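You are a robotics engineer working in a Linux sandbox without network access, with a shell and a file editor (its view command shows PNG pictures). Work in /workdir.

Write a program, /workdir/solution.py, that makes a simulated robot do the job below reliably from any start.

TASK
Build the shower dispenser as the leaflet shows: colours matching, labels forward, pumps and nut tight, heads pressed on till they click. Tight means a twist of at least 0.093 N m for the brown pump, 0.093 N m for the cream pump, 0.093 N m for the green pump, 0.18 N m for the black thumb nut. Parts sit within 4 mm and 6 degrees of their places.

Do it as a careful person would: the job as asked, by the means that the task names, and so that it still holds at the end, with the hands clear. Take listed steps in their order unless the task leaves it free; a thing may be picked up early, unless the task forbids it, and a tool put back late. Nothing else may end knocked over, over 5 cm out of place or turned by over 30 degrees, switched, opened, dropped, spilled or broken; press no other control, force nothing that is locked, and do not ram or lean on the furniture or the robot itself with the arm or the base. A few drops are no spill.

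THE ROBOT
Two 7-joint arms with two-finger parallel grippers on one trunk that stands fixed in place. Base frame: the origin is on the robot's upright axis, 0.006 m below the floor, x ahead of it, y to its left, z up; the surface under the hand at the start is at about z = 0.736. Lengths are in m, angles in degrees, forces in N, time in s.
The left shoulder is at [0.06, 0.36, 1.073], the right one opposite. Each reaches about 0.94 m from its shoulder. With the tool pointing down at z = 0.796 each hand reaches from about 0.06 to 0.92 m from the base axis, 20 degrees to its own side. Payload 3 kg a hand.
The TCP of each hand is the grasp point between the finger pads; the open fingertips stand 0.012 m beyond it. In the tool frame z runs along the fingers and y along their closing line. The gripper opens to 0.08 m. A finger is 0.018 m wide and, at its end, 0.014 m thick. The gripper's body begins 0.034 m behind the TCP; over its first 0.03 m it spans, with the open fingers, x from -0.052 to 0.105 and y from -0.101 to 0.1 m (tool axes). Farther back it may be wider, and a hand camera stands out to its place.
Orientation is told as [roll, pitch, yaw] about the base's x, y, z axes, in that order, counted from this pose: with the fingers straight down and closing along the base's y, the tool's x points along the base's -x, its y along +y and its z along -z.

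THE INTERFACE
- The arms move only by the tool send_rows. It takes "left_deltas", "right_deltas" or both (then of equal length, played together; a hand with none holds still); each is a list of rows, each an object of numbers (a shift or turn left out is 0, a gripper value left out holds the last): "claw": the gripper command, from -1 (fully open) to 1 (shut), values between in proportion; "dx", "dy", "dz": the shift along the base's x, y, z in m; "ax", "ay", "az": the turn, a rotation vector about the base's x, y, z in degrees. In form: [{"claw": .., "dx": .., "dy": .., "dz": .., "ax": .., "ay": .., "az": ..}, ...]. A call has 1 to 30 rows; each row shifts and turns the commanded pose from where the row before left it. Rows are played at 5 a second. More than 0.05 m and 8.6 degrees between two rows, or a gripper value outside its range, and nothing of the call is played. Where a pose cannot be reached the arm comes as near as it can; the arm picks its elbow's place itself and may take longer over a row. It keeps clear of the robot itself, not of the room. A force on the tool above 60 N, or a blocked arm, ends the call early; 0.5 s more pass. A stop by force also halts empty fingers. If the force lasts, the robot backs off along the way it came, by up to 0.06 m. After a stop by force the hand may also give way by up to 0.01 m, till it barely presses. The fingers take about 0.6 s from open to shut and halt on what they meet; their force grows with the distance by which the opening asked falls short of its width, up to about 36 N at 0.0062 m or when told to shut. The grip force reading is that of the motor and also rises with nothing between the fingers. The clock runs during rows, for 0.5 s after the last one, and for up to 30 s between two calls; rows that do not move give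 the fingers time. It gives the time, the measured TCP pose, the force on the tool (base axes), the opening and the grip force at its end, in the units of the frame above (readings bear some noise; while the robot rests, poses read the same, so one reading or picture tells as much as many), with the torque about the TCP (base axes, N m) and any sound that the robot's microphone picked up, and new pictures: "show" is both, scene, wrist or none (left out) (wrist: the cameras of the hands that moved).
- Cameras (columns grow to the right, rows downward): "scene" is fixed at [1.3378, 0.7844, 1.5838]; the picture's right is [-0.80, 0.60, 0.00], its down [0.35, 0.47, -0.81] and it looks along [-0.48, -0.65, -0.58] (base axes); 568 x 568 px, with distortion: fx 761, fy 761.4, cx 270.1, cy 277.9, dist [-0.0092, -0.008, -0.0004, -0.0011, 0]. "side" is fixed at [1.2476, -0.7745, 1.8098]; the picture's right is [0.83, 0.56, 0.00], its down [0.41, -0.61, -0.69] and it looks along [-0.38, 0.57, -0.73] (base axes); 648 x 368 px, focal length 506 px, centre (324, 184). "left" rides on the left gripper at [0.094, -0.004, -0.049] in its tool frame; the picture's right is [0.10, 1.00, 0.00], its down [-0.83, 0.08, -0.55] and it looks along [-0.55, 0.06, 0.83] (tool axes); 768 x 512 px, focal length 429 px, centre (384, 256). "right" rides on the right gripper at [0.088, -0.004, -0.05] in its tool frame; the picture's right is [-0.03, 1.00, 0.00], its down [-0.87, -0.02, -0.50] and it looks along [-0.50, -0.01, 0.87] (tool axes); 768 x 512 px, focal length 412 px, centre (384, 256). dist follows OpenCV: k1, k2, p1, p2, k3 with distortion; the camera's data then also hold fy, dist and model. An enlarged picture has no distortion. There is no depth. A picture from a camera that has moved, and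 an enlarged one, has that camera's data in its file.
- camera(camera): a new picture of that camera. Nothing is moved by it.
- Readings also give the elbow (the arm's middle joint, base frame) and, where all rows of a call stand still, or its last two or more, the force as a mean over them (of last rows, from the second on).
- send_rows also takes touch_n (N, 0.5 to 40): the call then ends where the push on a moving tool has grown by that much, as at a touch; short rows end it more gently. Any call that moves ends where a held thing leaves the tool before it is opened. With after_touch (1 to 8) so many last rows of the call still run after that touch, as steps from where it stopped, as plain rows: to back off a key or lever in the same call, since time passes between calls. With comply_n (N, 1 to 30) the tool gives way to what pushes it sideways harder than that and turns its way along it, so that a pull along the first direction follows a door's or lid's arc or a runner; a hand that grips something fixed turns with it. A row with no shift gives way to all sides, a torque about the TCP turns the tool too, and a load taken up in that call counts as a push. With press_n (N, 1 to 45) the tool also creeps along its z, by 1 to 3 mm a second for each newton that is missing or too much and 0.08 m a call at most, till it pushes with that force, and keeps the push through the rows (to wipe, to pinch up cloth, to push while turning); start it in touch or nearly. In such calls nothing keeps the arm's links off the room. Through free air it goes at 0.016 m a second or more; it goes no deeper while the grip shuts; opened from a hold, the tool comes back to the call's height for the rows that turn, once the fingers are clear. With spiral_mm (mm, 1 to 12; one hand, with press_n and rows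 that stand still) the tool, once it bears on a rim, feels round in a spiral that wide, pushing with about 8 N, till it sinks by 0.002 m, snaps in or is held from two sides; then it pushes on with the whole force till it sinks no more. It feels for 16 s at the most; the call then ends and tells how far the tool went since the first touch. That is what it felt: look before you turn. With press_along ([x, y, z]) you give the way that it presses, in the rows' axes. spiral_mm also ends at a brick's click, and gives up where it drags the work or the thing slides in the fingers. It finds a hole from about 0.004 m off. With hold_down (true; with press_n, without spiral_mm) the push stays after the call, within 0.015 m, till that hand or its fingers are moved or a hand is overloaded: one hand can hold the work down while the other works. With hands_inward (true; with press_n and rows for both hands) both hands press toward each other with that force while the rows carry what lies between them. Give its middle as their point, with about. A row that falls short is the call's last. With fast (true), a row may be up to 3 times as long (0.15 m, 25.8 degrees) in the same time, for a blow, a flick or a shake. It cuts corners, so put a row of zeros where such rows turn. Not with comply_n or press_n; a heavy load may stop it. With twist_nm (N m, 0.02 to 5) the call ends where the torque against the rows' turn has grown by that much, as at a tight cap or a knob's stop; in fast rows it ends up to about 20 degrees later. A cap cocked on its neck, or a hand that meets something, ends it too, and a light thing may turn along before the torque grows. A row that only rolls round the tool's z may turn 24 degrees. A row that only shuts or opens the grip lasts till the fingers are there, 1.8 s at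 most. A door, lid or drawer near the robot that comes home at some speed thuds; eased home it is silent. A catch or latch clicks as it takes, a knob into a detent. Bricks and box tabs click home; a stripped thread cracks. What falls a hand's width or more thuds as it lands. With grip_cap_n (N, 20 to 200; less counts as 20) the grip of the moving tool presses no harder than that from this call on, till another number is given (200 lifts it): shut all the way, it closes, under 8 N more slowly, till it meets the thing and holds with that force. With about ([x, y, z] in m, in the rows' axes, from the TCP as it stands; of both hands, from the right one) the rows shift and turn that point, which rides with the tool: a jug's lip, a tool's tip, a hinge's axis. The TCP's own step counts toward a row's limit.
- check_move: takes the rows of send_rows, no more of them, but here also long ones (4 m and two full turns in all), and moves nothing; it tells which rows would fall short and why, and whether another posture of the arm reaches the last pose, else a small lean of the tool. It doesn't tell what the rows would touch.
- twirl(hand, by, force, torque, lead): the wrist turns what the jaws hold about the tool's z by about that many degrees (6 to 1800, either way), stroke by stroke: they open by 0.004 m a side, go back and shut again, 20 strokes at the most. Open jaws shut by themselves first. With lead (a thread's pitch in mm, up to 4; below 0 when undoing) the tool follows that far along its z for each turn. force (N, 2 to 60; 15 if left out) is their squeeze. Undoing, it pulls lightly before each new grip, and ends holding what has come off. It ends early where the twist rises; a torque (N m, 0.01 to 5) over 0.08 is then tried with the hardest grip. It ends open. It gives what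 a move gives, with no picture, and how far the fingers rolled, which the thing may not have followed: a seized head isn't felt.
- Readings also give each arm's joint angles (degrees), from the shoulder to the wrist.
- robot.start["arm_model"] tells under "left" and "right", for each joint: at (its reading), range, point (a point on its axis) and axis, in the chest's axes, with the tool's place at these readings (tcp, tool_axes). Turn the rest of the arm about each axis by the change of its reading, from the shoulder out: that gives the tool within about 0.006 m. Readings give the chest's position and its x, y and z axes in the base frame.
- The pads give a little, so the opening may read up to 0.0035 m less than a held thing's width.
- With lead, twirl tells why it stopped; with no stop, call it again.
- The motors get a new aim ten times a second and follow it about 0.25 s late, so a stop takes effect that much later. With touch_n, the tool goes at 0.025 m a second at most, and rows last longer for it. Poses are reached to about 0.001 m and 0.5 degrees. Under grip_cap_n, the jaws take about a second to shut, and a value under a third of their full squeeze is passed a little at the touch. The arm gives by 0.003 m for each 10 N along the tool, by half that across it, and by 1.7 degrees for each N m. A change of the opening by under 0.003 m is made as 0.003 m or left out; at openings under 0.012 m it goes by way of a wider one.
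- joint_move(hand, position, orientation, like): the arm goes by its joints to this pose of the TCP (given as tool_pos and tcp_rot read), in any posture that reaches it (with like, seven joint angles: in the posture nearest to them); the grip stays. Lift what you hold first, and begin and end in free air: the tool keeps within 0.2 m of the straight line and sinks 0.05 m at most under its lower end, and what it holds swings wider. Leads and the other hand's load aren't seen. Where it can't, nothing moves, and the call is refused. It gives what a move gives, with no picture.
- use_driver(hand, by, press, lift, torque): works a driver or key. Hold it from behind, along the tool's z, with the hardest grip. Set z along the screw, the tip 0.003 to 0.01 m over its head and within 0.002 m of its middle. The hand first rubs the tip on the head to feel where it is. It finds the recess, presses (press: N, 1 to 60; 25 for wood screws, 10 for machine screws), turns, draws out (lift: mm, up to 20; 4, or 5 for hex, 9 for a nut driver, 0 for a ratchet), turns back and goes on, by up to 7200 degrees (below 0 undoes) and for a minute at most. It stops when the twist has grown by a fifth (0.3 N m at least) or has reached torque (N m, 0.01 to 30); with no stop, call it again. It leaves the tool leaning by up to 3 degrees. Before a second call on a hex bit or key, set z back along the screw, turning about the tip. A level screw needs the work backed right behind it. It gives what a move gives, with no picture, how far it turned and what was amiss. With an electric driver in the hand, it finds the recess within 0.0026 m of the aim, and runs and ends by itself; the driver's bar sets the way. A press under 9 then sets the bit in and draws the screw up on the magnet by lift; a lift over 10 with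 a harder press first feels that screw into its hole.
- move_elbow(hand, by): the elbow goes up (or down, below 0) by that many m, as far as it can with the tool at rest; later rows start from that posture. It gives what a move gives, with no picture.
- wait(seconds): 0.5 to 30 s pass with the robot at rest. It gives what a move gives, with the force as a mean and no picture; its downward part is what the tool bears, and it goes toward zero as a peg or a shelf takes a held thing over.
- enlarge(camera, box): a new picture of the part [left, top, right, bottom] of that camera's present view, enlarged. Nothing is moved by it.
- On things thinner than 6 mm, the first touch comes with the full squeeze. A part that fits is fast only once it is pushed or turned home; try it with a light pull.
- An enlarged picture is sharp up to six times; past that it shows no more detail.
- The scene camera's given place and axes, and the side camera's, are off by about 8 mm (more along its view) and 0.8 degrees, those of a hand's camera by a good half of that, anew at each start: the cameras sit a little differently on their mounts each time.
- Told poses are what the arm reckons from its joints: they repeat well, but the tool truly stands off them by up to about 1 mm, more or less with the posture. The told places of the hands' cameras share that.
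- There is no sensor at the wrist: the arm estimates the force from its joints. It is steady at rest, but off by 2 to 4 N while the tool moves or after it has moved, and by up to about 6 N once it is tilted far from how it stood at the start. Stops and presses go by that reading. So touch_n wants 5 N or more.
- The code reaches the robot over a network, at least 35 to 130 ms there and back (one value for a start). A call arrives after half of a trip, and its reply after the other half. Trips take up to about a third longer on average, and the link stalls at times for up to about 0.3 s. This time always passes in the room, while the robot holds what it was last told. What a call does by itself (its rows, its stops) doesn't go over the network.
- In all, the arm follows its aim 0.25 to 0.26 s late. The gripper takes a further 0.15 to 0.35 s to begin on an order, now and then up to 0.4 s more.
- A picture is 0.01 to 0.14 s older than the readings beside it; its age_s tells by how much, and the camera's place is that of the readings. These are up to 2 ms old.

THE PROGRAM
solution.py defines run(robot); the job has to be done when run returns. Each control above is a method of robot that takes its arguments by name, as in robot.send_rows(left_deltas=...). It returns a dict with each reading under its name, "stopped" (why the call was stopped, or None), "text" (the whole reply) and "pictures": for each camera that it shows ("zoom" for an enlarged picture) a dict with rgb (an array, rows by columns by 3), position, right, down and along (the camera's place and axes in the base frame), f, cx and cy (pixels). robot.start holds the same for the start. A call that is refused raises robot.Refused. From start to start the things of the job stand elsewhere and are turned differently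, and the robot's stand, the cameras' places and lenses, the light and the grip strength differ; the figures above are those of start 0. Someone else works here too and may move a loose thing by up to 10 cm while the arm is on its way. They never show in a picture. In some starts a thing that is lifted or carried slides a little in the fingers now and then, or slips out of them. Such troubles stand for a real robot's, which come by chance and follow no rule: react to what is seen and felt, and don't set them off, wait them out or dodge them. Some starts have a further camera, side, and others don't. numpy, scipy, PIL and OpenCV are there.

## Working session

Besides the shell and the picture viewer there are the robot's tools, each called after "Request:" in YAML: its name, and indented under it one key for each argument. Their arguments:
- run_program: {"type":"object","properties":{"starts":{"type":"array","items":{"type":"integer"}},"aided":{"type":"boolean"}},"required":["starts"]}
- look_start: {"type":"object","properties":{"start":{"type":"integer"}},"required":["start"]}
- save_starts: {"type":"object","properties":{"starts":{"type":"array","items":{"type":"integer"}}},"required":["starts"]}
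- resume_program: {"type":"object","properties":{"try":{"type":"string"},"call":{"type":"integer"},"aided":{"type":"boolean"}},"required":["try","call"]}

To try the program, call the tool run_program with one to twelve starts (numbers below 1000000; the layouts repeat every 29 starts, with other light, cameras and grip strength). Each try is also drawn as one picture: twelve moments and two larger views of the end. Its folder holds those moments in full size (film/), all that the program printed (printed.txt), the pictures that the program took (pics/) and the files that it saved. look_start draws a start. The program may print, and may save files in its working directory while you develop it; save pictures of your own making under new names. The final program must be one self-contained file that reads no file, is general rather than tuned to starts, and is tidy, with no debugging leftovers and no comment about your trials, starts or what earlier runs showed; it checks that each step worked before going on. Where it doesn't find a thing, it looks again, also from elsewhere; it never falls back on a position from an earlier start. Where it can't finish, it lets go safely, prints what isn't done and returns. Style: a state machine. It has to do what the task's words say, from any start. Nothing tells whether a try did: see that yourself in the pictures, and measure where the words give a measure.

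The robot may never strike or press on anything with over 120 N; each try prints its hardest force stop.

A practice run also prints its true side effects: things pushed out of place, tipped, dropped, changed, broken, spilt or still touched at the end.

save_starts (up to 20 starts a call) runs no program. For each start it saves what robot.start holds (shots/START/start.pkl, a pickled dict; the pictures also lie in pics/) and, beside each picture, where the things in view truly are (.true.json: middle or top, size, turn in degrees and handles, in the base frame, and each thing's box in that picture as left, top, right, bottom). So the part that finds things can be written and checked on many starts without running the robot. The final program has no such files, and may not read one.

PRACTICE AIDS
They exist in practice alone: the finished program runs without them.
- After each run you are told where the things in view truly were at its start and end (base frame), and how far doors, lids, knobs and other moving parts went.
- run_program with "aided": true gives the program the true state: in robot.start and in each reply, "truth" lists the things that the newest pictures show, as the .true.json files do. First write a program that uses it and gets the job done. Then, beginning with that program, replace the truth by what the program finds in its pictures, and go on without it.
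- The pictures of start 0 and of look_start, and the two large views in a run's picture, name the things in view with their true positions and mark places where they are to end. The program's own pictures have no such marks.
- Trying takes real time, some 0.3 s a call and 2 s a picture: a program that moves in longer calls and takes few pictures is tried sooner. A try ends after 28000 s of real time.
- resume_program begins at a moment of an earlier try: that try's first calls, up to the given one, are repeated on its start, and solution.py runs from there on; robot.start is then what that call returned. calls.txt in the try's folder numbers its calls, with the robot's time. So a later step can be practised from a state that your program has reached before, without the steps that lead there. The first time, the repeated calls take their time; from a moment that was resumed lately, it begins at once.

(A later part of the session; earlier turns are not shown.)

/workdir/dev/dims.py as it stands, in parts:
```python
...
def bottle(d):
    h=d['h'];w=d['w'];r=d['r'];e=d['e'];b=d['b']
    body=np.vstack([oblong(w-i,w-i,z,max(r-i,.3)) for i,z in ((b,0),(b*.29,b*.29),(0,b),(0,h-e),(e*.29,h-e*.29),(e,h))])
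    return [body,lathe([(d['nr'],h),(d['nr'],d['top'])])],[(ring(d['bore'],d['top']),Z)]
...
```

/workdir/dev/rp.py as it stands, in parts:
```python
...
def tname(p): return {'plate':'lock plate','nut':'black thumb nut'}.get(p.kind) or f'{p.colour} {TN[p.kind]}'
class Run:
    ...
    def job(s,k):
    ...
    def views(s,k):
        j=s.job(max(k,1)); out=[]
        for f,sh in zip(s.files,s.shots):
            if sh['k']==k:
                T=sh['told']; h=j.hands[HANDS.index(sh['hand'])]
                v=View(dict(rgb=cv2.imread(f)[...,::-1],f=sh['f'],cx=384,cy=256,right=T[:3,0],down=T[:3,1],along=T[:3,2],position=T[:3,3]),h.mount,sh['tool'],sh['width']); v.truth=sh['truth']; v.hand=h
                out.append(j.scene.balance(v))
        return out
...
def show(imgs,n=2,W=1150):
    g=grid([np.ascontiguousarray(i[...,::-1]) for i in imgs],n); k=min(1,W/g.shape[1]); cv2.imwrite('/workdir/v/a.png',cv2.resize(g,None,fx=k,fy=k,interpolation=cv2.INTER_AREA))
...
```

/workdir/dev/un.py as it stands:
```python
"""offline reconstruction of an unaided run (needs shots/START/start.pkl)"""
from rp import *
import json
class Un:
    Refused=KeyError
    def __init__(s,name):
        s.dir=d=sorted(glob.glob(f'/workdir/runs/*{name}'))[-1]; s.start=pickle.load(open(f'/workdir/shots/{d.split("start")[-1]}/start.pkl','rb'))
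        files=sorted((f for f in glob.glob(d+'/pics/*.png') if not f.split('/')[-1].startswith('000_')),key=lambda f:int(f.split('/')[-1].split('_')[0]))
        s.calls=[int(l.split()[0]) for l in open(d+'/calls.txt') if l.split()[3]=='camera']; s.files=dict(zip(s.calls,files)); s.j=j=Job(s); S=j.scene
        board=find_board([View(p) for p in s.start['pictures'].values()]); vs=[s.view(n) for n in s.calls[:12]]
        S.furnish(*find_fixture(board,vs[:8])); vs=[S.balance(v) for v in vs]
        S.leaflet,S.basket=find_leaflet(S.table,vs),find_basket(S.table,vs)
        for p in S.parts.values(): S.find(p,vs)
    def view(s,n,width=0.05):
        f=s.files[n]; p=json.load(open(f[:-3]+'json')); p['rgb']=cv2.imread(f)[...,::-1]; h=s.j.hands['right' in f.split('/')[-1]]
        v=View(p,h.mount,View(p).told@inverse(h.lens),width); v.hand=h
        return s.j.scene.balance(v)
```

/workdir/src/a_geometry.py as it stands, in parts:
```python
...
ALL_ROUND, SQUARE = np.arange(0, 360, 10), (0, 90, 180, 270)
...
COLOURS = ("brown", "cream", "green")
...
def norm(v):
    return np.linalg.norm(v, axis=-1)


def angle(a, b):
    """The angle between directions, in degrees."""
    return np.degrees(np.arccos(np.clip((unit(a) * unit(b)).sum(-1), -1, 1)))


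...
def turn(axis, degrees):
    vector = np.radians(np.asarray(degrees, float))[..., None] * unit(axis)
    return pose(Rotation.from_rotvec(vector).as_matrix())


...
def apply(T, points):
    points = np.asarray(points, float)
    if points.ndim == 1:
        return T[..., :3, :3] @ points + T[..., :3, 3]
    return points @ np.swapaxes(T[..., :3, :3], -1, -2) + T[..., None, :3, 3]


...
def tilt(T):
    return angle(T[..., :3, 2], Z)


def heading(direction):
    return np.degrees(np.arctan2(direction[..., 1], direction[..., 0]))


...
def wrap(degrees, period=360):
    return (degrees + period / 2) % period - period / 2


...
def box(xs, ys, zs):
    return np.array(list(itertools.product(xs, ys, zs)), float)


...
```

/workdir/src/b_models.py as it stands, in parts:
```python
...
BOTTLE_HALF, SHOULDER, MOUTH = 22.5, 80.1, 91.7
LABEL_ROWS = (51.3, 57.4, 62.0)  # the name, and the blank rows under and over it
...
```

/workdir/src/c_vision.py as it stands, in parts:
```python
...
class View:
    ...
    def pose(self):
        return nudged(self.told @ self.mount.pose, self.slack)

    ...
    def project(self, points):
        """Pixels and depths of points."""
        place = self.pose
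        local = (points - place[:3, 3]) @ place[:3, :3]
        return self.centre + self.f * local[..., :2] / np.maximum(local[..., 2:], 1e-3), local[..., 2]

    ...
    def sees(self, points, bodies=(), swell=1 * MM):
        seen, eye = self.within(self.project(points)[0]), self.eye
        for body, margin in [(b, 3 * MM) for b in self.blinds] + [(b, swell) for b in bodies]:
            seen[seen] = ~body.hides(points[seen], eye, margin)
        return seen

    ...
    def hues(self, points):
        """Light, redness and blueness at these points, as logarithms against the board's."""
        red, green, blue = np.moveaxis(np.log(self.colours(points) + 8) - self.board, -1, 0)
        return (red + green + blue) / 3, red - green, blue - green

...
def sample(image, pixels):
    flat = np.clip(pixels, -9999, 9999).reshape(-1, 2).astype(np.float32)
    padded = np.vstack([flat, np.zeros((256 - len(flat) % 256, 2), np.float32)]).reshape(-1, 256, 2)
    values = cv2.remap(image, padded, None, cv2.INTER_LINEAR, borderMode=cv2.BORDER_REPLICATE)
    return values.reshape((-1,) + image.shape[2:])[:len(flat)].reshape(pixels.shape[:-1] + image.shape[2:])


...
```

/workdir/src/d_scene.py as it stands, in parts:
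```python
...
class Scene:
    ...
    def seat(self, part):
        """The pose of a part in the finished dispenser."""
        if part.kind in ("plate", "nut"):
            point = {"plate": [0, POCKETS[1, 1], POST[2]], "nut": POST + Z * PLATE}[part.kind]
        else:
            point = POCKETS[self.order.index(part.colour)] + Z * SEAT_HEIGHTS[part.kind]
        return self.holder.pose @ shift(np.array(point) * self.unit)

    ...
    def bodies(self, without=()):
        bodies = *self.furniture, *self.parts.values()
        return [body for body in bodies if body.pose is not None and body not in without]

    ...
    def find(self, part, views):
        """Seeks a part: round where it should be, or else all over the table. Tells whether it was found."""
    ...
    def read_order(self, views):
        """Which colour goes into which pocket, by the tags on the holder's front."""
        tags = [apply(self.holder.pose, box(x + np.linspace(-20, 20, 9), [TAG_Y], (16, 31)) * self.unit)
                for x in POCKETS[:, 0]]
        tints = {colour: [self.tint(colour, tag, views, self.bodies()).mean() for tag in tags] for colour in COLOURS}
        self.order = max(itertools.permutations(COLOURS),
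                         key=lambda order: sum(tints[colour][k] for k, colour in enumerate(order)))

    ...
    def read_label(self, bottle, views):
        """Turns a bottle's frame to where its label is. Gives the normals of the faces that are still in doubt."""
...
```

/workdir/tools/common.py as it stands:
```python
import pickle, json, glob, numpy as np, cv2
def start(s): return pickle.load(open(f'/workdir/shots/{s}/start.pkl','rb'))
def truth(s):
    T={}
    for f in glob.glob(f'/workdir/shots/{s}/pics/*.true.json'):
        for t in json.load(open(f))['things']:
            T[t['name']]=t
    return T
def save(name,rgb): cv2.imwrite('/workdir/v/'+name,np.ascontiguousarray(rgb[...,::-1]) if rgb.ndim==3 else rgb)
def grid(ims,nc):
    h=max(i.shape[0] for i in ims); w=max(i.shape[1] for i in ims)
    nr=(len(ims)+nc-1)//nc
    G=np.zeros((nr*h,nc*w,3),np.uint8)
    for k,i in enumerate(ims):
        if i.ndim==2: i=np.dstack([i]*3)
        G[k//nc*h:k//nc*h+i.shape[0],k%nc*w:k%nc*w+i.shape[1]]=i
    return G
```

View /workdir/v/a.png

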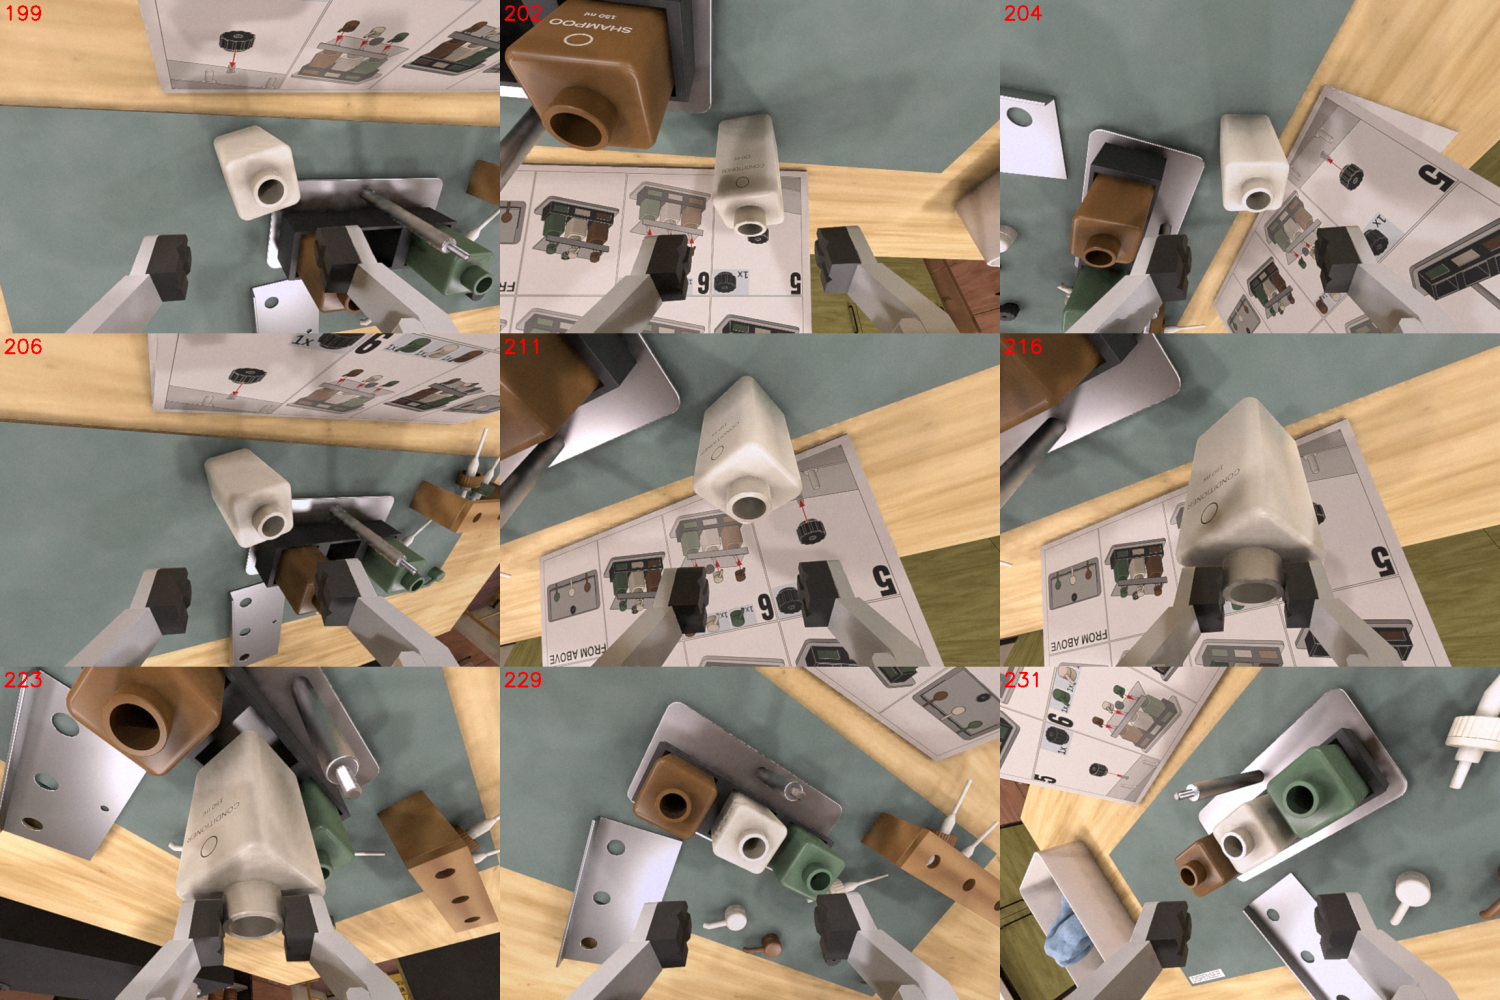

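```bash
cd /workdir && cat dev/rp.py; grep -ln "read_label" dev/*.py; sed -n 1,140p src/c_vision.py; ls runs | cut -d_ -f1 | uniq -c | tr '\n' ' '; du -sh runs
```

```text
"""offline replay of a dev run's snapshots and pictures"""
import sys,pickle,glob,time; sys.path[:0]=['/workdir/src','/workdir/tools']
import numpy; numpy.set_printoptions(suppress=True,legacy='1.25',linewidth=200)
from g_job import *
from common import grid
TN={'bottle':'dispenser bottle','pump':'pump','head':'pump head'}
def tname(p): return {'plate':'lock plate','nut':'black thumb nut'}.get(p.kind) or f'{p.colour} {TN[p.kind]}'
class Run:
    def __init__(s,name):
        s.dir=sorted(glob.glob(f'/workdir/runs/*{name}'))[-1]; s.start,s.snaps,s.shots=pickle.load(open(s.dir+'/snaps.pkl','rb')); s.Refused=KeyError
        s.files=sorted((f for f in glob.glob(s.dir+'/pics/*.png') if not f.split('/')[-1].startswith('000_')),key=lambda f:int(f.split('/')[-1].split('_')[0])); s.j=None
    def job(s,k):
        d=s.snaps[k][1]
        if s.j is None:
            s.j=j=Job(s); S=j.scene; S.furnish(Body(None,d['fix']),d['unit']/MM)
            S.leaflet,S.basket,*_=[Body(Shape([c/MM for c in so],spacing=8,grain=5),p) for so,p in d['furn']]+[None]
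        j=s.j; S=j.scene; S.fixture.pose,S.holder.pose,S.table,S.order,S.mishaps=d['fix'],d['holder'],d['table'],d['order'],list(d['mishaps'])
        for key,p in S.parts.items(): p.__dict__.update(d['parts'][key])
        for h,e in zip(j.hands,d['hands']):
            h.mount.__dict__.update(e['mount']); h.illusion=e.get('illusion'); h.pose,h.aim,h.posture,h.width,h.hold=(e[a] for a in('pose','aim','posture','width','hold')); h.grip=e['grip'] and Grips(**e['grip']); h.load=e['load'] and S.parts[e['load']]
        j.part=d['part'] and S.parts[d['part']]
        return j
    def views(s,k):
        j=s.job(max(k,1)); out=[]
        for f,sh in zip(s.files,s.shots):
            if sh['k']==k:
                T=sh['told']; h=j.hands[HANDS.index(sh['hand'])]
                v=View(dict(rgb=cv2.imread(f)[...,::-1],f=sh['f'],cx=384,cy=256,right=T[:3,0],down=T[:3,1],along=T[:3,2],position=T[:3,3]),h.mount,sh['tool'],sh['width']); v.truth=sh['truth']; v.hand=h
                out.append(j.scene.balance(v))
        return out
def draw(view,bodies,others=None,k=1,col=(255,0,255),img=None):
    img=cv2.resize(view.rgb,None,fx=k,fy=k,interpolation=cv2.INTER_CUBIC) if img is None else img
    for b in bodies:
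        if b.pose is None: continue
        t=Trace(b,view,[o for o in (bodies if others is None else others) if o.pose is not None],3000)
        for p in (view.project(apply(b.pose,b.shape.points[t.index]))[0]+0.5)*k-0.5: cv2.circle(img,tuple(np.round(p*8).astype(int).tolist()),6,col,-1,cv2.LINE_AA,3)
    return img
def crop(img,view,point,half,k=1):
    c=np.clip(view.project(point)[0],half,view.size-half).astype(int)*k; return img[c[1]-half*k:c[1]+half*k,c[0]-half*k:c[0]+half*k]
def show(imgs,n=2,W=1150):
    g=grid([np.ascontiguousarray(i[...,::-1]) for i in imgs],n); k=min(1,W/g.shape[1]); cv2.imwrite('/workdir/v/a.png',cv2.resize(g,None,fx=k,fy=k,interpolation=cv2.INTER_AREA))
def err(p,v): t=v.truth[tname(p)]; return ((p.middle-t['centre'])/MM).round(1),round(wrap(heading(p.pose[:3,0])-t['yaw']),1),tilt(p.pose).round(1),t.get('tilt')
def D(a,b): return (difference(a,b)*([1e3]*3+[57.3]*3)).round(1)
if __name__=='__main__':
    R=Run(sys.argv[1]); out=[]
    for k in map(int,sys.argv[2:]):
        vs=R.views(k); j=R.job(min(k+1,len(R.snaps)-1))
        for v in vs:
            if v.hand.load: v.hand.load.pose=v.tool@v.hand.hold
            out.append(draw(v,j.scene.bodies()))
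    show(out)
dev/t18.py
from b_models import *
# ---------------------------------------------------------------- pictures

class Mount:
    """What is known of one camera: the correction of its told place, and how it shows the board and the table."""

    def __init__(self):
        self.pose, self.board, self.wood = np.eye(4), np.log([110, 125, 110]), np.array([0.4, 0.24, -0.2])


class View:
    """A picture with its camera."""

    def __init__(self, picture, mount=None, tool=None, width=None):
        self.rgb, self.f = np.ascontiguousarray(picture["rgb"]), picture["f"]
        self.centre = np.array([picture["cx"], picture["cy"]]) - 0.5
        self.size = np.array(self.rgb.shape[1::-1])
        axes = np.array([picture["right"], picture["down"], picture["along"]]).T
        self.told = pose(Rotation.from_matrix(axes).as_matrix(), picture["position"])
        self.mount, self.slack, self.tool, self.width = mount or Mount(), np.zeros(6), tool, width
        self.blinds = [] if tool is None else [Body(gripper_shape(width), tool)]

    @cached_property
    def smooth(self):
        return cv2.GaussianBlur(self.rgb.astype(np.float32), (0, 0), 0.8)

    @property
    def pose(self):
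        return nudged(self.told @ self.mount.pose, self.slack)

    @property
    def eye(self):
        return self.pose[:3, 3]

    def project(self, points):
        """Pixels and depths of points."""
        place = self.pose
        local = (points - place[:3, 3]) @ place[:3, :3]
        return self.centre + self.f * local[..., :2] / np.maximum(local[..., 2:], 1e-3), local[..., 2]

    def within(self, pixels, border=4):
        return ((pixels > border) & (pixels < self.size - 1 - border)).all(-1)

    def sees(self, points, bodies=(), swell=1 * MM):
        seen, eye = self.within(self.project(points)[0]), self.eye
        for body, margin in [(b, 3 * MM) for b in self.blinds] + [(b, swell) for b in bodies]:
            seen[seen] = ~body.hides(points[seen], eye, margin)
        return seen

    def colours(self, points):
        return sample(self.smooth, self.project(points)[0])

    def balance(self, board, wood):
        """Takes the colours at these points of the board and of the table as the measure of all others."""
        if len(board) > 20:
            self.mount.board = np.median(np.log(self.colours(board) + 8), axis=0)
        self.board = self.mount.board
        if len(board) > 20 and len(wood) > 20:
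            self.mount.wood = np.median(self.hues(wood), axis=1)
        self.wood = self.mount.wood

    def hues(self, points):
        """Light, redness and blueness at these points, as logarithms against the board's."""
        red, green, blue = np.moveaxis(np.log(self.colours(points) + 8) - self.board, -1, 0)
        return (red + green + blue) / 3, red - green, blue - green

    def shows(self, colour, points):
        """How likely it is that this colour is what shows at each point."""
        (light, red, blue), (wood_light, wood_red, wood_blue) = self.hues(points), self.wood
        margins = {"green": (-0.08 - red - blue, 0.05 - red, 0.02 - blue),
                   "brown": (red - max(0.2, wood_red - 0.03), (wood_light - 0.15 - light) / 3),
                   "cream": ((light - 0.1) / 3, 0.55 * (wood_red - wood_blue) + 0.04 - red + blue, red + blue - 0.03),
                   "black": ((-0.12 - light) / 3, red + blue - 0.08, blue + 0.05),
                   "steel": (red + blue - 0.07, blue + 0.04, red - 0.02),
                   "blue": (blue - 0.08, 0.04 - red)}[colour]
        return special.expit(np.array(margins) / 0.02).prod(0)

    def fingertips(self):
        """The trace of the camera's own fingertips, which does not depend on where the arm stands."""
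        rigid = copy.copy(self)
        rigid.slack, rigid.blinds = np.zeros(6), []
        return traces(Body(fingertip_shape(self.width), self.tool), [rigid])

    @cached_property
    def edge_distances(self):
        """For eight directions, the distance from each pixel to an edge that runs that way, in quarter pixels."""
        roots = 2 * np.sqrt(cv2.GaussianBlur(self.smooth, (0, 0), 0.7) + 15)
        grey = unit(roots)
        slopes = [cv2.Sobel(roots, -1, *order, scale=0.25) for order in ((1, 0), (0, 1))]
        gx, gy = (2.4 * g - 1.4 * grey * (g * grey).sum(-1, keepdims=True) for g in slopes)
        double = ((gx + 1j * gy) ** 2).mean(-1)
        slope = 100 * np.sqrt(double)
        edges = cv2.Canny(slope.real.astype(np.int16), slope.imag.astype(np.int16), 35, 75, L2gradient=True) > 0
        way = np.angle(-double, deg=True) / 2
        maps = [cv2.distanceTransform(np.uint8(~edges | (np.abs(wrap(way - 22.5 * k, 180)) > 24)), cv2.DIST_L2, 3)
                for k in range(8)]
        return np.uint8(np.minimum(maps, 63) * 4)

    def edges(self, pixels, normals, reach):
        """Offsets along the normals to the likeliest edge within reach pixels, and how clear each is (0 to 1)."""
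        steps = np.arange(-np.ceil(reach) - 2, np.ceil(reach) + 2.5)
        aside = np.array([-1.5, 0, 1.5])[:, None, None, None] * (normals[:, ::-1] * [1, -1])[:, None]
        strips = sample(self.smooth, pixels[:, None] + steps[:, None] * normals[:, None] + aside)
        middle = strips.mean(0)
        across = contrast(middle[:, 2:], middle[:, :-2])
        sideways = contrast(strips[0], strips[2])[:, 2:-2] / 1.5
        before, here, after = across[:, :-2], across[:, 1:-1], across[:, 2:]
        strength = here / np.sqrt(middle[:, 2:-2].mean(-1) + 15)
        clear = ((here >= before) & (here > after) & (here > 1.7 * sideways)) * strength ** 2 / (strength ** 2 + 0.4)
        best = (clear * (1 + 0.1 * np.log1p(strength)) * np.exp(-(steps[2:-2] / reach) ** 2)).argmax(1)
        a, b, c, clear = (values[np.arange(len(best)), best] for values in (before, here, after, clear))
        return steps[best + 2] + np.clip(0.5 * (a - c) / np.minimum(a - 2 * b + c, -1e-6), -0.5, 0.5), clear


def sample(image, pixels):
    flat = np.clip(pixels, -9999, 9999).reshape(-1, 2).astype(np.float32)
    padded = np.vstack([flat, np.zeros((256 - len(flat) % 256, 2), np.float32)]).reshape(-1, 256, 2)
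    values = cv2.remap(image, padded, None, cv2.INTER_LINEAR, borderMode=cv2.BORDER_REPLICATE)
    return values.reshape((-1,) + image.shape[2:])[:len(flat)].reshape(pixels.shape[:-1] + image.shape[2:])


def contrast(a, b):
    """How much two colours differ; a change of hue counts for more than a change of light."""
    change, grey = a - b, a + b + 1
    light = np.einsum("...k,...k", change, grey) ** 2 / np.einsum("...k,...k", grey, grey)
    return np.sqrt(np.maximum(light + 6 * (np.einsum("...k,...k", change, change) - light), 0) / 3)


class Trace:
    """The edges of a body that a view should show."""

    def __init__(self, body, view, others=(), most=400):
        self.body, self.view = body, view
        shape, eye = body.shape, apply(inverse(body.pose), view.eye)
        index = np.flatnonzero(shape.outline(eye))
        index = index[view.within(view.project(apply(body.pose, shape.points[index]))[0])]
        stride = len(index) // most + 1
        index = index[::stride]
        index = index[~shape.hides(shape.points[index], eye)]
        self.index = index[view.sees(apply(body.pose, shape.points[index]), [b for b in others if b is not body])]
      1 003       1 004       1 005       1 006       1 007      12 008      12 009       5 010       1 011       1 012       1 013       1 014       1 015       1 016       1 017       1 018       1 019       1 020       1 021       1 022       1 023       2 024       2 025       1 026       4 027       4 028       1 029       4 030       1 031       8 032       2 033       6 034      12 035       7 036       8 037       1 038       8 039       1 040       1 041       1 042       8 043       8 044       8 045       7 046       8 048       8 049 9.1G	runs
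```

```bash
cd /workdir && sed -n 70,290p src/d_scene.py; cat dev/harness.py | head -80
```

```text
        self.holder = Body(Shape(*holder_pieces(), scale, spacing=3, grain=3), fixture.pose)
        self.unit = scale * MM
        self.table = fixture.pose @ shift(-Z * BOARD_DEPTH * self.unit)
        for kind, make in PART_SHAPES.items():
            shape = make(scale)
            for colour in {"plate": ["steel"], "nut": ["black"]}.get(kind, COLOURS):
                self.parts[kind, colour] = Part(kind, colour, shape)

    def at(self, millimetres):
        """Points of the fixture."""
        return apply(self.fixture.pose, np.asarray(millimetres) * self.unit)

    def seat(self, part):
        """The pose of a part in the finished dispenser."""
        if part.kind in ("plate", "nut"):
            point = {"plate": [0, POCKETS[1, 1], POST[2]], "nut": POST + Z * PLATE}[part.kind]
        else:
            point = POCKETS[self.order.index(part.colour)] + Z * SEAT_HEIGHTS[part.kind]
        return self.holder.pose @ shift(np.array(point) * self.unit)

    def misfit(self, part):
        """By how many millimetres a part is beside its seat and above it, and by how many degrees tilted and turned."""
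        local = inverse(self.seat(part)) @ part.pose
        point = (POST[1] - POCKETS[1, 1]) * Y * (part.kind == "plate")
        offset = apply(local, point * self.unit) / self.unit - point
        return norm(offset[:2]), offset[2], tilt(local), 0 if part.round else abs(heading(local[:3, 0]))

    def bodies(self, without=()):
        bodies = *self.furniture, *self.parts.values()
        return [body for body in bodies if body.pose is not None and body not in without]

    def loose(self):
        return [part for part in self.parts.values() if part.pose is not None and not part.done]

    def supposing(self, places):
        """A copy of the scene in which some parts have these other places, or none."""
        other = copy.copy(self)
        other.parts = {key: copy.copy(part) if part in places else part for key, part in self.parts.items()}
        for part, place in places.items():
            other.parts[part.kind, part.colour].pose = place
        return other

    def holds(self, point):
        """Whether a point lies over the holder or a hole of the rack."""
        over_holder = (np.abs(apply(inverse(self.holder.pose), point)[:2]) < np.array([95, 45]) * self.unit).all()
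        return over_holder or norm(self.at(RACK_HOLES) - point).min() < 0.015

    def dread(self, tools):
        """A cost for tool poses like those at which something has gone wrong; infinite if that happened twice."""
        count = sum(np.exp(-apart(tools, mishap, 0.03, 25) ** 2) for mishap in self.mishaps if tools.size)
        return np.where(count > 1.4, np.inf, 1.2 * count)

    def ground(self, points, overhang=0):
        """The height of the board, for points up to so many millimetres beyond its edge, or else of the table."""
        if self.fixture is None:
            return TABLE_HEIGHT + 0.29
        x, y = np.moveaxis((points - self.fixture.pose[:3, 3]) @ self.fixture.pose[:3, :2] / self.unit, -1, 0)
        inside = (np.abs(x) < BOARD_X[1] + overhang) & (y > BOARD_Y[0] - overhang) & (y < BOARD_Y[1] + overhang)
        return np.where(inside, self.fixture.pose[2, 3], self.table[2, 3])

    def obstacles(self, without=()):
        skins = [apply(body.pose, body.shape.skin) for body in self.bodies(without)]
        return Obstacles(np.vstack(skins + [np.zeros((1, 3))]), self.ground)

    def clearance(self, points, without=(), most=0.015):
        """The least gap from each group of points to the bodies; below zero where it sinks into one."""
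        return np.min([body.clearances(points, most).min(-1) for body in self.bodies(without)], axis=0)

    def balance(self, view):
        if self.fixture is None:
            return view
        board = self.at(box(np.linspace(*BOARD_X, 90), np.linspace(*BOARD_Y, 36), [2]))
        wood = self.at(box(np.linspace(-400, 400, 60), (-260, -230, -200, -185, 125, 140, 155), [2 - BOARD_DEPTH]))
        view.balance(*(spots[view.sees(spots, self.bodies())] for spots in (board, wood)))
        return view

    # -- finding parts

    def tint(self, colour, points, views, others, doubt=0.1):
        """How surely each point shows this colour in all views that see it."""
        total = count = 0
        for view in views:
            seen = view.sees(points, others)
            total, count = total + seen * np.sqrt(view.shows(colour, points)), count + seen
        return (total / (count + doubt)) ** 2

    def seeds(self, part, views, near, radius):
        """Places where the part may rest, since its colour stands out just above them; the likeliest first."""
        size, height = {"bottle": (0.02, 0.024), "plate": (0.04, 0.004)}.get(part.kind, (0.01, 0.012))
        step, others = size / 2.5, self.bodies([part])
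        span = np.arange(-radius, radius, step)
        cells = box(span, span, [0]) + near
        cells[:, 2] = self.ground(cells, 45 * (part.kind == "plate"))
        tint = np.zeros(len(cells))
        local = np.abs(apply(inverse(self.table), cells)[:, :2]) / [0.42, 0.26]
        remoteness = np.clip(local.max(1), 1, None)
        close = (local < [1.6, 1.35]).all(1)
        tint[close] = self.tint(part.colour, cells[close] + height * Z, views, others, 1.0)
        tint = tint.reshape(len(span), -1)
        blob = ndimage.gaussian_filter(tint, 1.3) - 0.9 * ndimage.gaussian_filter(tint, 5)
        peaks = np.flatnonzero((blob == ndimage.maximum_filter(blob, 7)) & (blob > 0.025))
        seeds = list(cells[peaks[np.argsort(-blob.ravel()[peaks] / remoteness[peaks] ** 3)]])
        perches = list(self.at(RACK_HOLES + Z * TUBE_END)) * (part.kind == "pump")
        if part.handled:
            tops = thinned(self.obstacles([part, self.leaflet, self.basket]).points, 0.006)
            tops = tops[(tops[:, 2] > self.ground(tops) + 0.01) & (norm((tops - near)[:, :2]) < radius)]
            tint = self.tint(part.colour, tops + height * Z, views, others, 1.0)
            perches += list(thinned(tops[np.argsort(-tint)[:min(30, (tint > 0.15).sum())]], 0.03)[:3])
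        return seeds[:1] + perches + seeds[1:24]

    def lift(self, part):
        """How far the part is above the ground."""
        corners = apply(part.pose, part.shape.corners)
        return np.percentile(corners[:, 2] - self.ground(corners), 3)

    def sunk(self, part, place, depth):
        """Whether a part at this place would be that deep in the furniture or in what is already built."""
        if part.kind == "bottle" and self.holds(place[:3, 3]):
            return False
        return self.clearance(apply(place, part.shape.solids[0]), [part] + self.loose()) < -depth

    def credit(self, part, views):
        """How well the views bear out the part's outline and colour at its pose."""
        if self.lift(part) < -5 * MM or self.sunk(part, part.pose, 4.5 * MM):
            return 0
        others, solid = self.bodies([part]), part.shape.solids[0]
        inner = apply(part.pose, part.core + 0.6 * (solid - part.core)[::len(solid) // 40 + 1])
        inner[:, 2] = np.maximum(inner[:, 2], self.ground(inner) + 3 * MM)
        sights = np.array([view.sees(inner, others) for view in views])
        seen, lone = sights.any(0), sights.any(1).sum() < min(2, len(views))
        tint = self.tint(part.colour, inner[seen], views, others).mean() if seen.any() else 0
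        return agreement(part, views, others) * min(1 - 0.25 * lone, 0.4 + 1.5 * tint, 0.6 + seen.mean())

    def bore_shows(self, head, views):
        """Whether the upper end of a head is dark in its middle, as its underside is."""
        end = (HEAD + 0.5 if tilt(head.pose) < 90 else -0.5)
        points = apply(head.pose, np.vstack([ring(1, end, sides=8), ring(7, end, sides=8)]) * self.unit)
        lights = [view.hues(points)[0] for view in views if view.sees(points, self.bodies(), 0).all()]
        return sum(np.median(light[8:]) - light[:8].mean() - 0.2 for light in lights) > 0

    def seems_flipped(self, part, views):
        """Whether a head or the nut, whose outlines hardly tell it, lies the other way up than supposed."""
        upward = part.pose[2, 2]
        if part.kind == "head" and abs(upward) > 0.7:
            return self.bore_shows(part, views) == (upward > 0)
        return part.kind == "nut" and abs(upward) > 0.95 and 2.8 * MM < -upward * self.lift(part) < 7 * MM

    def refine(self, part, guess, views):
        """Fits the part from a close guess. Gives its credit and its pose."""
        part.pose, others = guess, self.bodies([part])
        fit(part, views, (4, 2.5, 1.5), others)
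        if self.seems_flipped(part, views):
            part.pose = part.pose @ about(part.core, turn(Y, 180))
            fit(part, views, (4, 2.5, 1.5), others)
        return self.credit(part, views), part.pose

    def nozzle_guesses(self, head, views):
        """A head's pose, turned round its axis in the few ways in which the views best bear out its nozzle."""
        poses = head.pose @ turn(Z, np.arange(0, 360, 3))
        scores = likeness(head.shape, poses, box(*[(-MM, 0, MM)] * 3), views, self.bodies([head]), 1.2 * MM).max(1)
        peaks = np.flatnonzero(scores == ndimage.maximum_filter(scores, 5, mode="wrap"))
        return poses[peaks[np.argsort(-scores[peaks])[:4]]]

    def settle(self, part, guess, views):
        """Like refine(), from a rough guess."""
        for blur in (4 * MM, 3 * MM):
            spins = self.random.normal(size=(60, 3)) * 2.2 * blur / part.shape.radius * (np.arange(60) > 0)[:, None]
            poses = about(apply(guess, part.core), pose(Rotation.from_rotvec(spins).as_matrix())) @ guess
            guess = likeliest(part.shape, poses, box(*[np.arange(-2, 3) * 0.7 * blur] * 3), views,
                              self.bodies([part]), blur)
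        return self.refine(part, guess, views)

    def guesses(self, part, seed, views):
        """The three best poses for a part that rests near the seed, each with its score."""
        lies, found = part.lies(), []
        blur, count = {"bottle": (4.5 * MM, 7), "plate": (5 * MM, 14)}.get(part.kind, (3 * MM, 4))
        moves = box(*[np.arange(-count, count + 1) * blur] * 2, [0])
        poses = shift(seed - np.outer(apply(lies, part.shape.corners)[..., 2].min(1), Z)) @ lies
        scores = likeness(part.shape, poses, moves, views, self.bodies([part]), blur)
        for _ in range(3):
            which, move = np.unravel_index(scores.argmax(), scores.shape)
            found.append((scores[which, move], shift(moves[move]) @ poses[which]))
            scores[norm(difference(poses, poses[which])[:, 3:]) < 0.7] = 0
        return [(score, place) for score, place in found if not self.sunk(part, place, 0.01)]

    def find(self, part, views):
        """Seeks a part: round where it should be, or else all over the table. Tells whether it was found."""
        before, found = part.pose, [(0.7 * part.clarity, None)]
        seeds = self.seeds(part, views, *((self.fixture.middle, 0.65) if before is None else (part.centre, 0.15)))
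        if before is not None:
            credit, place = self.refine(part, before, views)
            found.append((credit + 0.04, place))
        if part.handled and found[-1][0] < part.clarity:
            found += [self.refine(part, shift(rise * MM * Z) @ self.seat(part), views) for rise in (0, 5, 10)]
        for first in range(0, len(seeds), 4):
            guesses = [guess for seed in seeds[first:first + 4] for guess in self.guesses(part, seed, views)]
            guesses.sort(key=lambda guess: -guess[0])
            found += [self.settle(part, guess, views) for score, guess in guesses[:4]
                      if score > max(0.8 * guesses[0][0], 0.2)]
            if max(credit for credit, _ in found) > part.clarity:
                break
        part.pose = max(found, key=lambda item: item[0])[1]
        if part.kind == "head" and part.pose is not None:
            found = [self.refine(part, guess, views) for guess in (part.pose, *self.nozzle_guesses(part, views))]
            part.pose = max(found, key=lambda item: item[0])[1]
        if before is not None:
            part.last_seen = apply(before, part.core)
        if part.kind == "bottle":
            self.keep_face(part, before)
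        if part.pose is not None and part.kind != "pump" and abs(self.lift(part)) < 3 * MM \
                and np.radians(tilt(part.pose)) * part.shape.radius < 3 * MM:
            part.pose = about(part.centre, swing(part.pose[:3, 2], Z)) @ part.pose
            part.pose = shift(-Z * self.lift(part)) @ part.pose
        return part.pose is not None

    def follow(self, body, views, riders=()):
        """The step by which a body that slides on the table, with its riders, has moved from where it should be."""
        def tried(start, reaches, freedom, doubt):
            body.move(difference(before, start), riders)
            fit(body, views, reaches, others, freedom, riders=riders)
            found = agreement(body, views, others) - doubt, body.pose
"""dev only: logging wrapper round the robot, checkpoints, overlays"""
import numpy; numpy.set_printoptions(suppress=True,legacy='1.25',linewidth=200)
import pickle,time,json,os,re,sys,cv2,numpy as np
class Logged:
    def __init__(s,robot):
        s.r=robot; s.start=robot.start; s.Refused=robot.Refused; s.n=0; s.clock=0; s.state=''; s.truth={t['name']:t for t in robot.start.get('truth',[])}
    def __getstate__(s): return {'start':s.start,'n':s.n,'truth':s.truth}
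    def __setstate__(s,d): s.__dict__.update(d)
    def __getattr__(s,name):
        if name.startswith('_') or name=='r': raise AttributeError(name)
        def call(**k):
            s.n+=1
            if os.path.exists('STOP') or os.path.exists('/workdir/STOP'): raise KeyboardInterrupt
            r=getattr(s.r,name)(**k); s.clock=r.get('clock',s.clock)
            s.truth.update({t['name']:t for t in r.get('truth') or []})
            h=k.get('hand') or ('left' if 'left_deltas' in k else 'right' if 'right_deltas' in k else None)
            if h and (name!='joint_move' or r['stopped'] or 'heard' in r['text']):
                rows=k.get(h+'_deltas',[]); d=[round(1000*sum(x.get(a,0) for x in rows),1) for a in ('dx','dy','dz')]
                opt={a:b for a,b in k.items() if not a.endswith('deltas') and a not in('hand','like','position','orientation')}
                if rows and 'claw' in rows[0]: opt['w']=round(40*(1-rows[0]['claw']),1)
                extra=[l for l in r['text'].splitlines() if l.strip() and not re.match(r'(left|right|stopped|clock|chest|truth|Played \d+ of|played)',l)]
                print(f"   #{s.n} {h[0]} {name[:5]} {d if any(d) else ''} {opt or ''} z {r[h+'_tool_pos'][2]:.4f} F {r[h+'_ft_force']} Tz {r[h+'_ft_torque'][2]} w {1000*r[h+'_gripper_width']:.1f} g {r[h+'_grip_force']} {'STOP '+re.sub(r'; the commanded.*|stopped in | \(.* hand\)','',r['stopped']).replace('the force on the tool changed by as much as was asked','touch') if r['stopped'] else ''} | {' '.join(extra)[:260]}".replace("'",''),flush=True)
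            return r
        return call
def overlay(ns,name,view,bodies,others=None):
    img=view.rgb.copy()
    for b in bodies:
        if b.pose is None: continue
        t=ns['Trace'](b,view,bodies if others is None else others,4000)
        for p in view.project(ns['apply'](b.pose,b.shape.points[t.index]))[0]: cv2.circle(img,tuple(np.round(p*8).astype(int).tolist()),7,(255,0,255),-1,cv2.LINE_AA,3)
    os.makedirs('ov',exist_ok=True); cv2.imwrite(f'ov/{name}.jpg',img[...,::-1],[cv2.IMWRITE_JPEG_QUALITY,92])
def checkpoint(job,tag):
    pickle.dump(job,open(f'ck_{job.robot.n}.pkl','wb')); print('CHECKPOINT',job.robot.n,tag,flush=True)
def restore(robot,path):
    job=pickle.load(open(path,'rb')); job.robot.r=robot; job.robot.Refused=robot.Refused
    r=robot.wait(seconds=0.5); job.robot.n+=1
    for h in job.hands: h.note(r)
    return job

def quiet():
    sys.stdout=open('log.txt','w',buffering=1)
```

```bash
cd /workdir && sed -n 1,40p src/b_models.py; cat > dev/lb0.py <<'E'
from un import *
U=Un('049_start2004'); S=U.j.scene
for c in ('brown','green'):
    p=S.parts['bottle',c]
vs0=[U.view(n) for n in U.calls[:12]]; S.read_order(vs0)
for c in ('brown','green'):
    p=S.parts['bottle',c]; p.pose=S.seat(p); p.done=True
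b=S.parts['bottle','cream']
def strengths(bottle,views):
    faces=bottle.pose @ turn(Z, SQUARE)
    heights = np.add.outer(LABEL_ROWS, np.add.outer((-1.5, 0, 1.5), (-0.7, 0, 0.7)))
    patch = box(np.arange(-13, 13, 0.5), [-BOTTLE_HALF], heights.ravel()) * S.unit
    out=[]
    for (k, face), (i,view) in itertools.product(enumerate(faces), enumerate(views)):
        points = apply(face, patch)
        a=angle(view.eye - points.mean(0), -face[:3, 1])
        if a<68 and view.sees(points[::37], S.bodies([bottle])).all():
            light = view.hues(points)[0].reshape(-1, *heights.shape).mean((0, 3))
            below, name, above = light * (-4 if bottle.colour == "cream" else 1)
            print(k,round(heading(face[:3,0])),i,round(a),(name - np.maximum(below, above)).max().round(3))
            P=apply(face,box(np.arange(-22,22,0.2),[-BOTTLE_HALF],np.arange(85,30,-0.2))*S.unit)
            im=sample(view.rgb,view.project(P)[0]).reshape(220,-1,3).transpose(1,0,2); out.append(np.ascontiguousarray(im))
    return out
o=strengths(b,vs0); print(S.read_label(b,vs0),b.faced,heading(b.pose[:3,0]))
vs=[U.view(n) for n in (199,202,204,206)]
S.find(b,vs[:2]); print(b.faced,heading(b.pose[:3,0]))
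o+=strengths(b,vs)
show(o,6,1400)
E
cd dev && OPENBLAS_NUM_THREADS=1 python lb0.py
```

```text
from a_geometry import *
# ---------------------------------------------------------------- the kit

# Proportions of the kit in millimetres. Its true size, like every place, is measured anew at each start.
# The fixture (board, holder and rack) has its origin on the board under the holder's middle,
# x along the row of pockets towards the rack, and y to the back.
BOARD_X, BOARD_Y, BOARD_DEPTH = (-347.5, 347.5), (-170.8, 110.5), 8.8
POCKETS = np.array([(x, -11.4, 7.0) for x in (-62, 0, 62)])
POCKET_RIM, TAG_Y = 41.8, -39.5
POST = np.array([0, 35.6, 104.2])
STUD_TOP = 119.7
RACK_HOLES = np.array([(238.6 + x, 49.6, 69.1) for x in (-60, 0, 60)])
BOTTLE_HALF, SHOULDER, MOUTH = 22.5, 80.1, 91.7
LABEL_ROWS = (51.3, 57.4, 62.0)  # the name, and the blank rows under and over it
COLLAR_RADIUS, COLLAR, BOSS_TOP, STEM_TOP, TUBE_END = 14.86, 16.9, 25.1, 42.9, -65.8
HEAD_RADIUS, HEAD = 12.05, 18.6
NUT_RADIUS, NUT = 11.6, 15.0
PLATE_HALF, PLATE_BACK, PLATE, LIP_Y, LIP = 89.3, 60.0, 2.0, -22.2, 15.3
SEAT_HEIGHTS = {"bottle": 0.0, "pump": 80.8, "head": 113.9}
LEAFLET_HALF, LEAFLET_SIDE = 195.5, ((-87, 2), (47, 250), (50, 248.5), (92, 0), (-84, 0))
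PUMP_PERCH = 7.0  # how far above its seat a pump rests before it is screwed home


def rod(a, b, radius):
    a, b = np.array(a, float), np.array(b, float)
    return apply(frame(b - a, X, a), lathe([(radius, 0), (radius, norm(b - a))], sides=12))


def board_shape(scale):
    return Shape([box(BOARD_X, BOARD_Y, (-BOARD_DEPTH, 0))], scale=scale, spacing=8)


def bench_pieces():
    """The solids and marks of the board with its rack."""
    rack_x, rack_y, rack_z = RACK_HOLES[1]
    across = (rack_y - 21.5, rack_y + 21.5)
    solids = [box(BOARD_X, BOARD_Y, (-BOARD_DEPTH, 0)),
              box((rack_x - 88, rack_x + 88), across, (rack_z - 7, rack_z)),
              box((rack_x - 88, rack_x - 81), across, (0, rack_z - 7)),
              box((rack_x + 81, rack_x + 88), across, (0, rack_z - 7))]
0 13 4 60 -0.086
0 13 6 59 -0.022
2 -167 3 65 -0.102
3 -77 1 56 0.269
3 -77 5 49 0.317
3 -77 10 62 0.332
[] True -77.3747921768372
True -77.49478966291234
0 -77 1 42 0.088
2 103 3 62 -0.009
3 -167 2 60 -0.078
```

View /workdir/v/a.png

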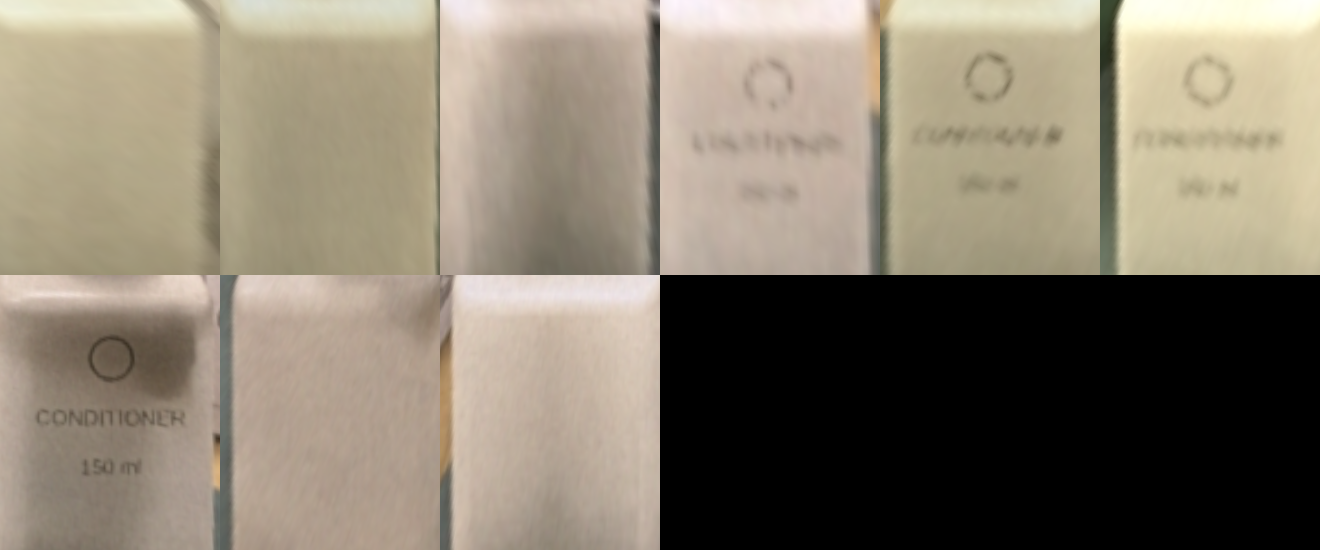

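```bash
cd /workdir && cat > dev/lb1.py <<'E'
from rp import *
import os
part=int(sys.argv[1]); out=[]
runs=[d.split('/')[-1] for d in sorted(glob.glob('/workdir/runs/0[34]*')) if os.path.exists(d+'/snaps.pkl') and int(d.split('/')[-1][:3])>=34][part::2]
XS,ZS=np.arange(-20,20.1,0.5),np.arange(40,78.1,0.5)
for name in runs:
    try:
        R=Run(name)
        for k in range(0,len(R.snaps)-1):
            st=R.snaps[k][0]
            if not (k==0 or 'inspect' in str(st)): continue
            vs=R.views(k); j=R.job(k+1); S=j.scene
            if j.part and j.part.kind!='bottle' and k>0 and k%3: continue
            for c in COLOURS:
                b=S.parts['bottle',c]
                if b.pose is None: continue
                subject=k==0 or R.snaps[k][1]['part']==('bottle',c)
                if not subject and not b.done: continue
                patch=box((-13,-4,4,13),[-BOTTLE_HALF],(49,57,64))*S.unit
                for v in vs:
                    t=v.truth.get(tname(b))
                    for f,face in enumerate(b.pose@turn(Z,SQUARE)):
                        pts=apply(face,patch); a=angle(v.eye-pts.mean(0),-face[:3,1])
                        if a<72 and v.sees(pts,S.bodies([b])).all():
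                            lab=-1
                            if t and tilt(b.pose)<10 and norm(b.middle-t['centre'])<0.01: lab=int(abs(wrap(heading(face[:3,0])-t['yaw']))<30)
                            P=apply(face,box(XS,[-BOTTLE_HALF],ZS)*S.unit); px=v.project(P)[0]
                            heights=np.add.outer(LABEL_ROWS,np.add.outer((-1.5,0,1.5),(-0.7,0,0.7)))
                            light=v.hues(apply(face,box(np.arange(-13,13,0.5),[-BOTTLE_HALF],heights.ravel())*S.unit))[0].reshape(-1,*heights.shape).mean((0,3))
                            be,na,ab=light*(-4 if c=='cream' else 1)
                            out.append(dict(run=name,k=k,c=c,f=f,a=a,d=norm(v.eye-pts.mean(0)),lab=lab,subject=subject,faced=b.faced,old=(na-np.maximum(be,ab)).max(),sm=sample(v.smooth,px).reshape(len(XS),-1,3).astype(np.float16)))
        print(name,len(out),flush=True)
    except Exception as e: print(name,'ERR',repr(e))
pickle.dump(out,open(f'/tmp/lb{part}.pkl','wb'))
E
cd dev && python - <<'E'
from rp import *
R=Run('048_start1038'); print([s[0] for s in R.snaps[:14]], [s['k'] for s in R.shots[:16]])
E
export OPENBLAS_NUM_THREADS=1; (timeout 560 python lb1.py 0 > /tmp/l0 2>&1 &  timeout 560 python lb1.py 1 > /tmp/l1 2>&1; wait); tail -n 3 /tmp/l0 /tmp/l1; grep -c ERR /tmp/l0 /tmp/l1
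```

```text
['survey', 'choose', 'inspect', 'judge', 'plan', 'approach', 'grasp', 'gauge', 'carry', 'aim', 'insert', 'release', 'inspect', 'judge'] [0, 0, 0, 0, 0, 0, 0, 0, 0, 0, 0, 0, 2, 2, 5, 7]
==> /tmp/l0 <==
048_start1039 1006
048_start1041 1039
048_start1043 1078

==> /tmp/l1 <==
048_start1040 968
048_start1042 1010
048_start1051 1050
/tmp/l0:0
/tmp/l1:0
```

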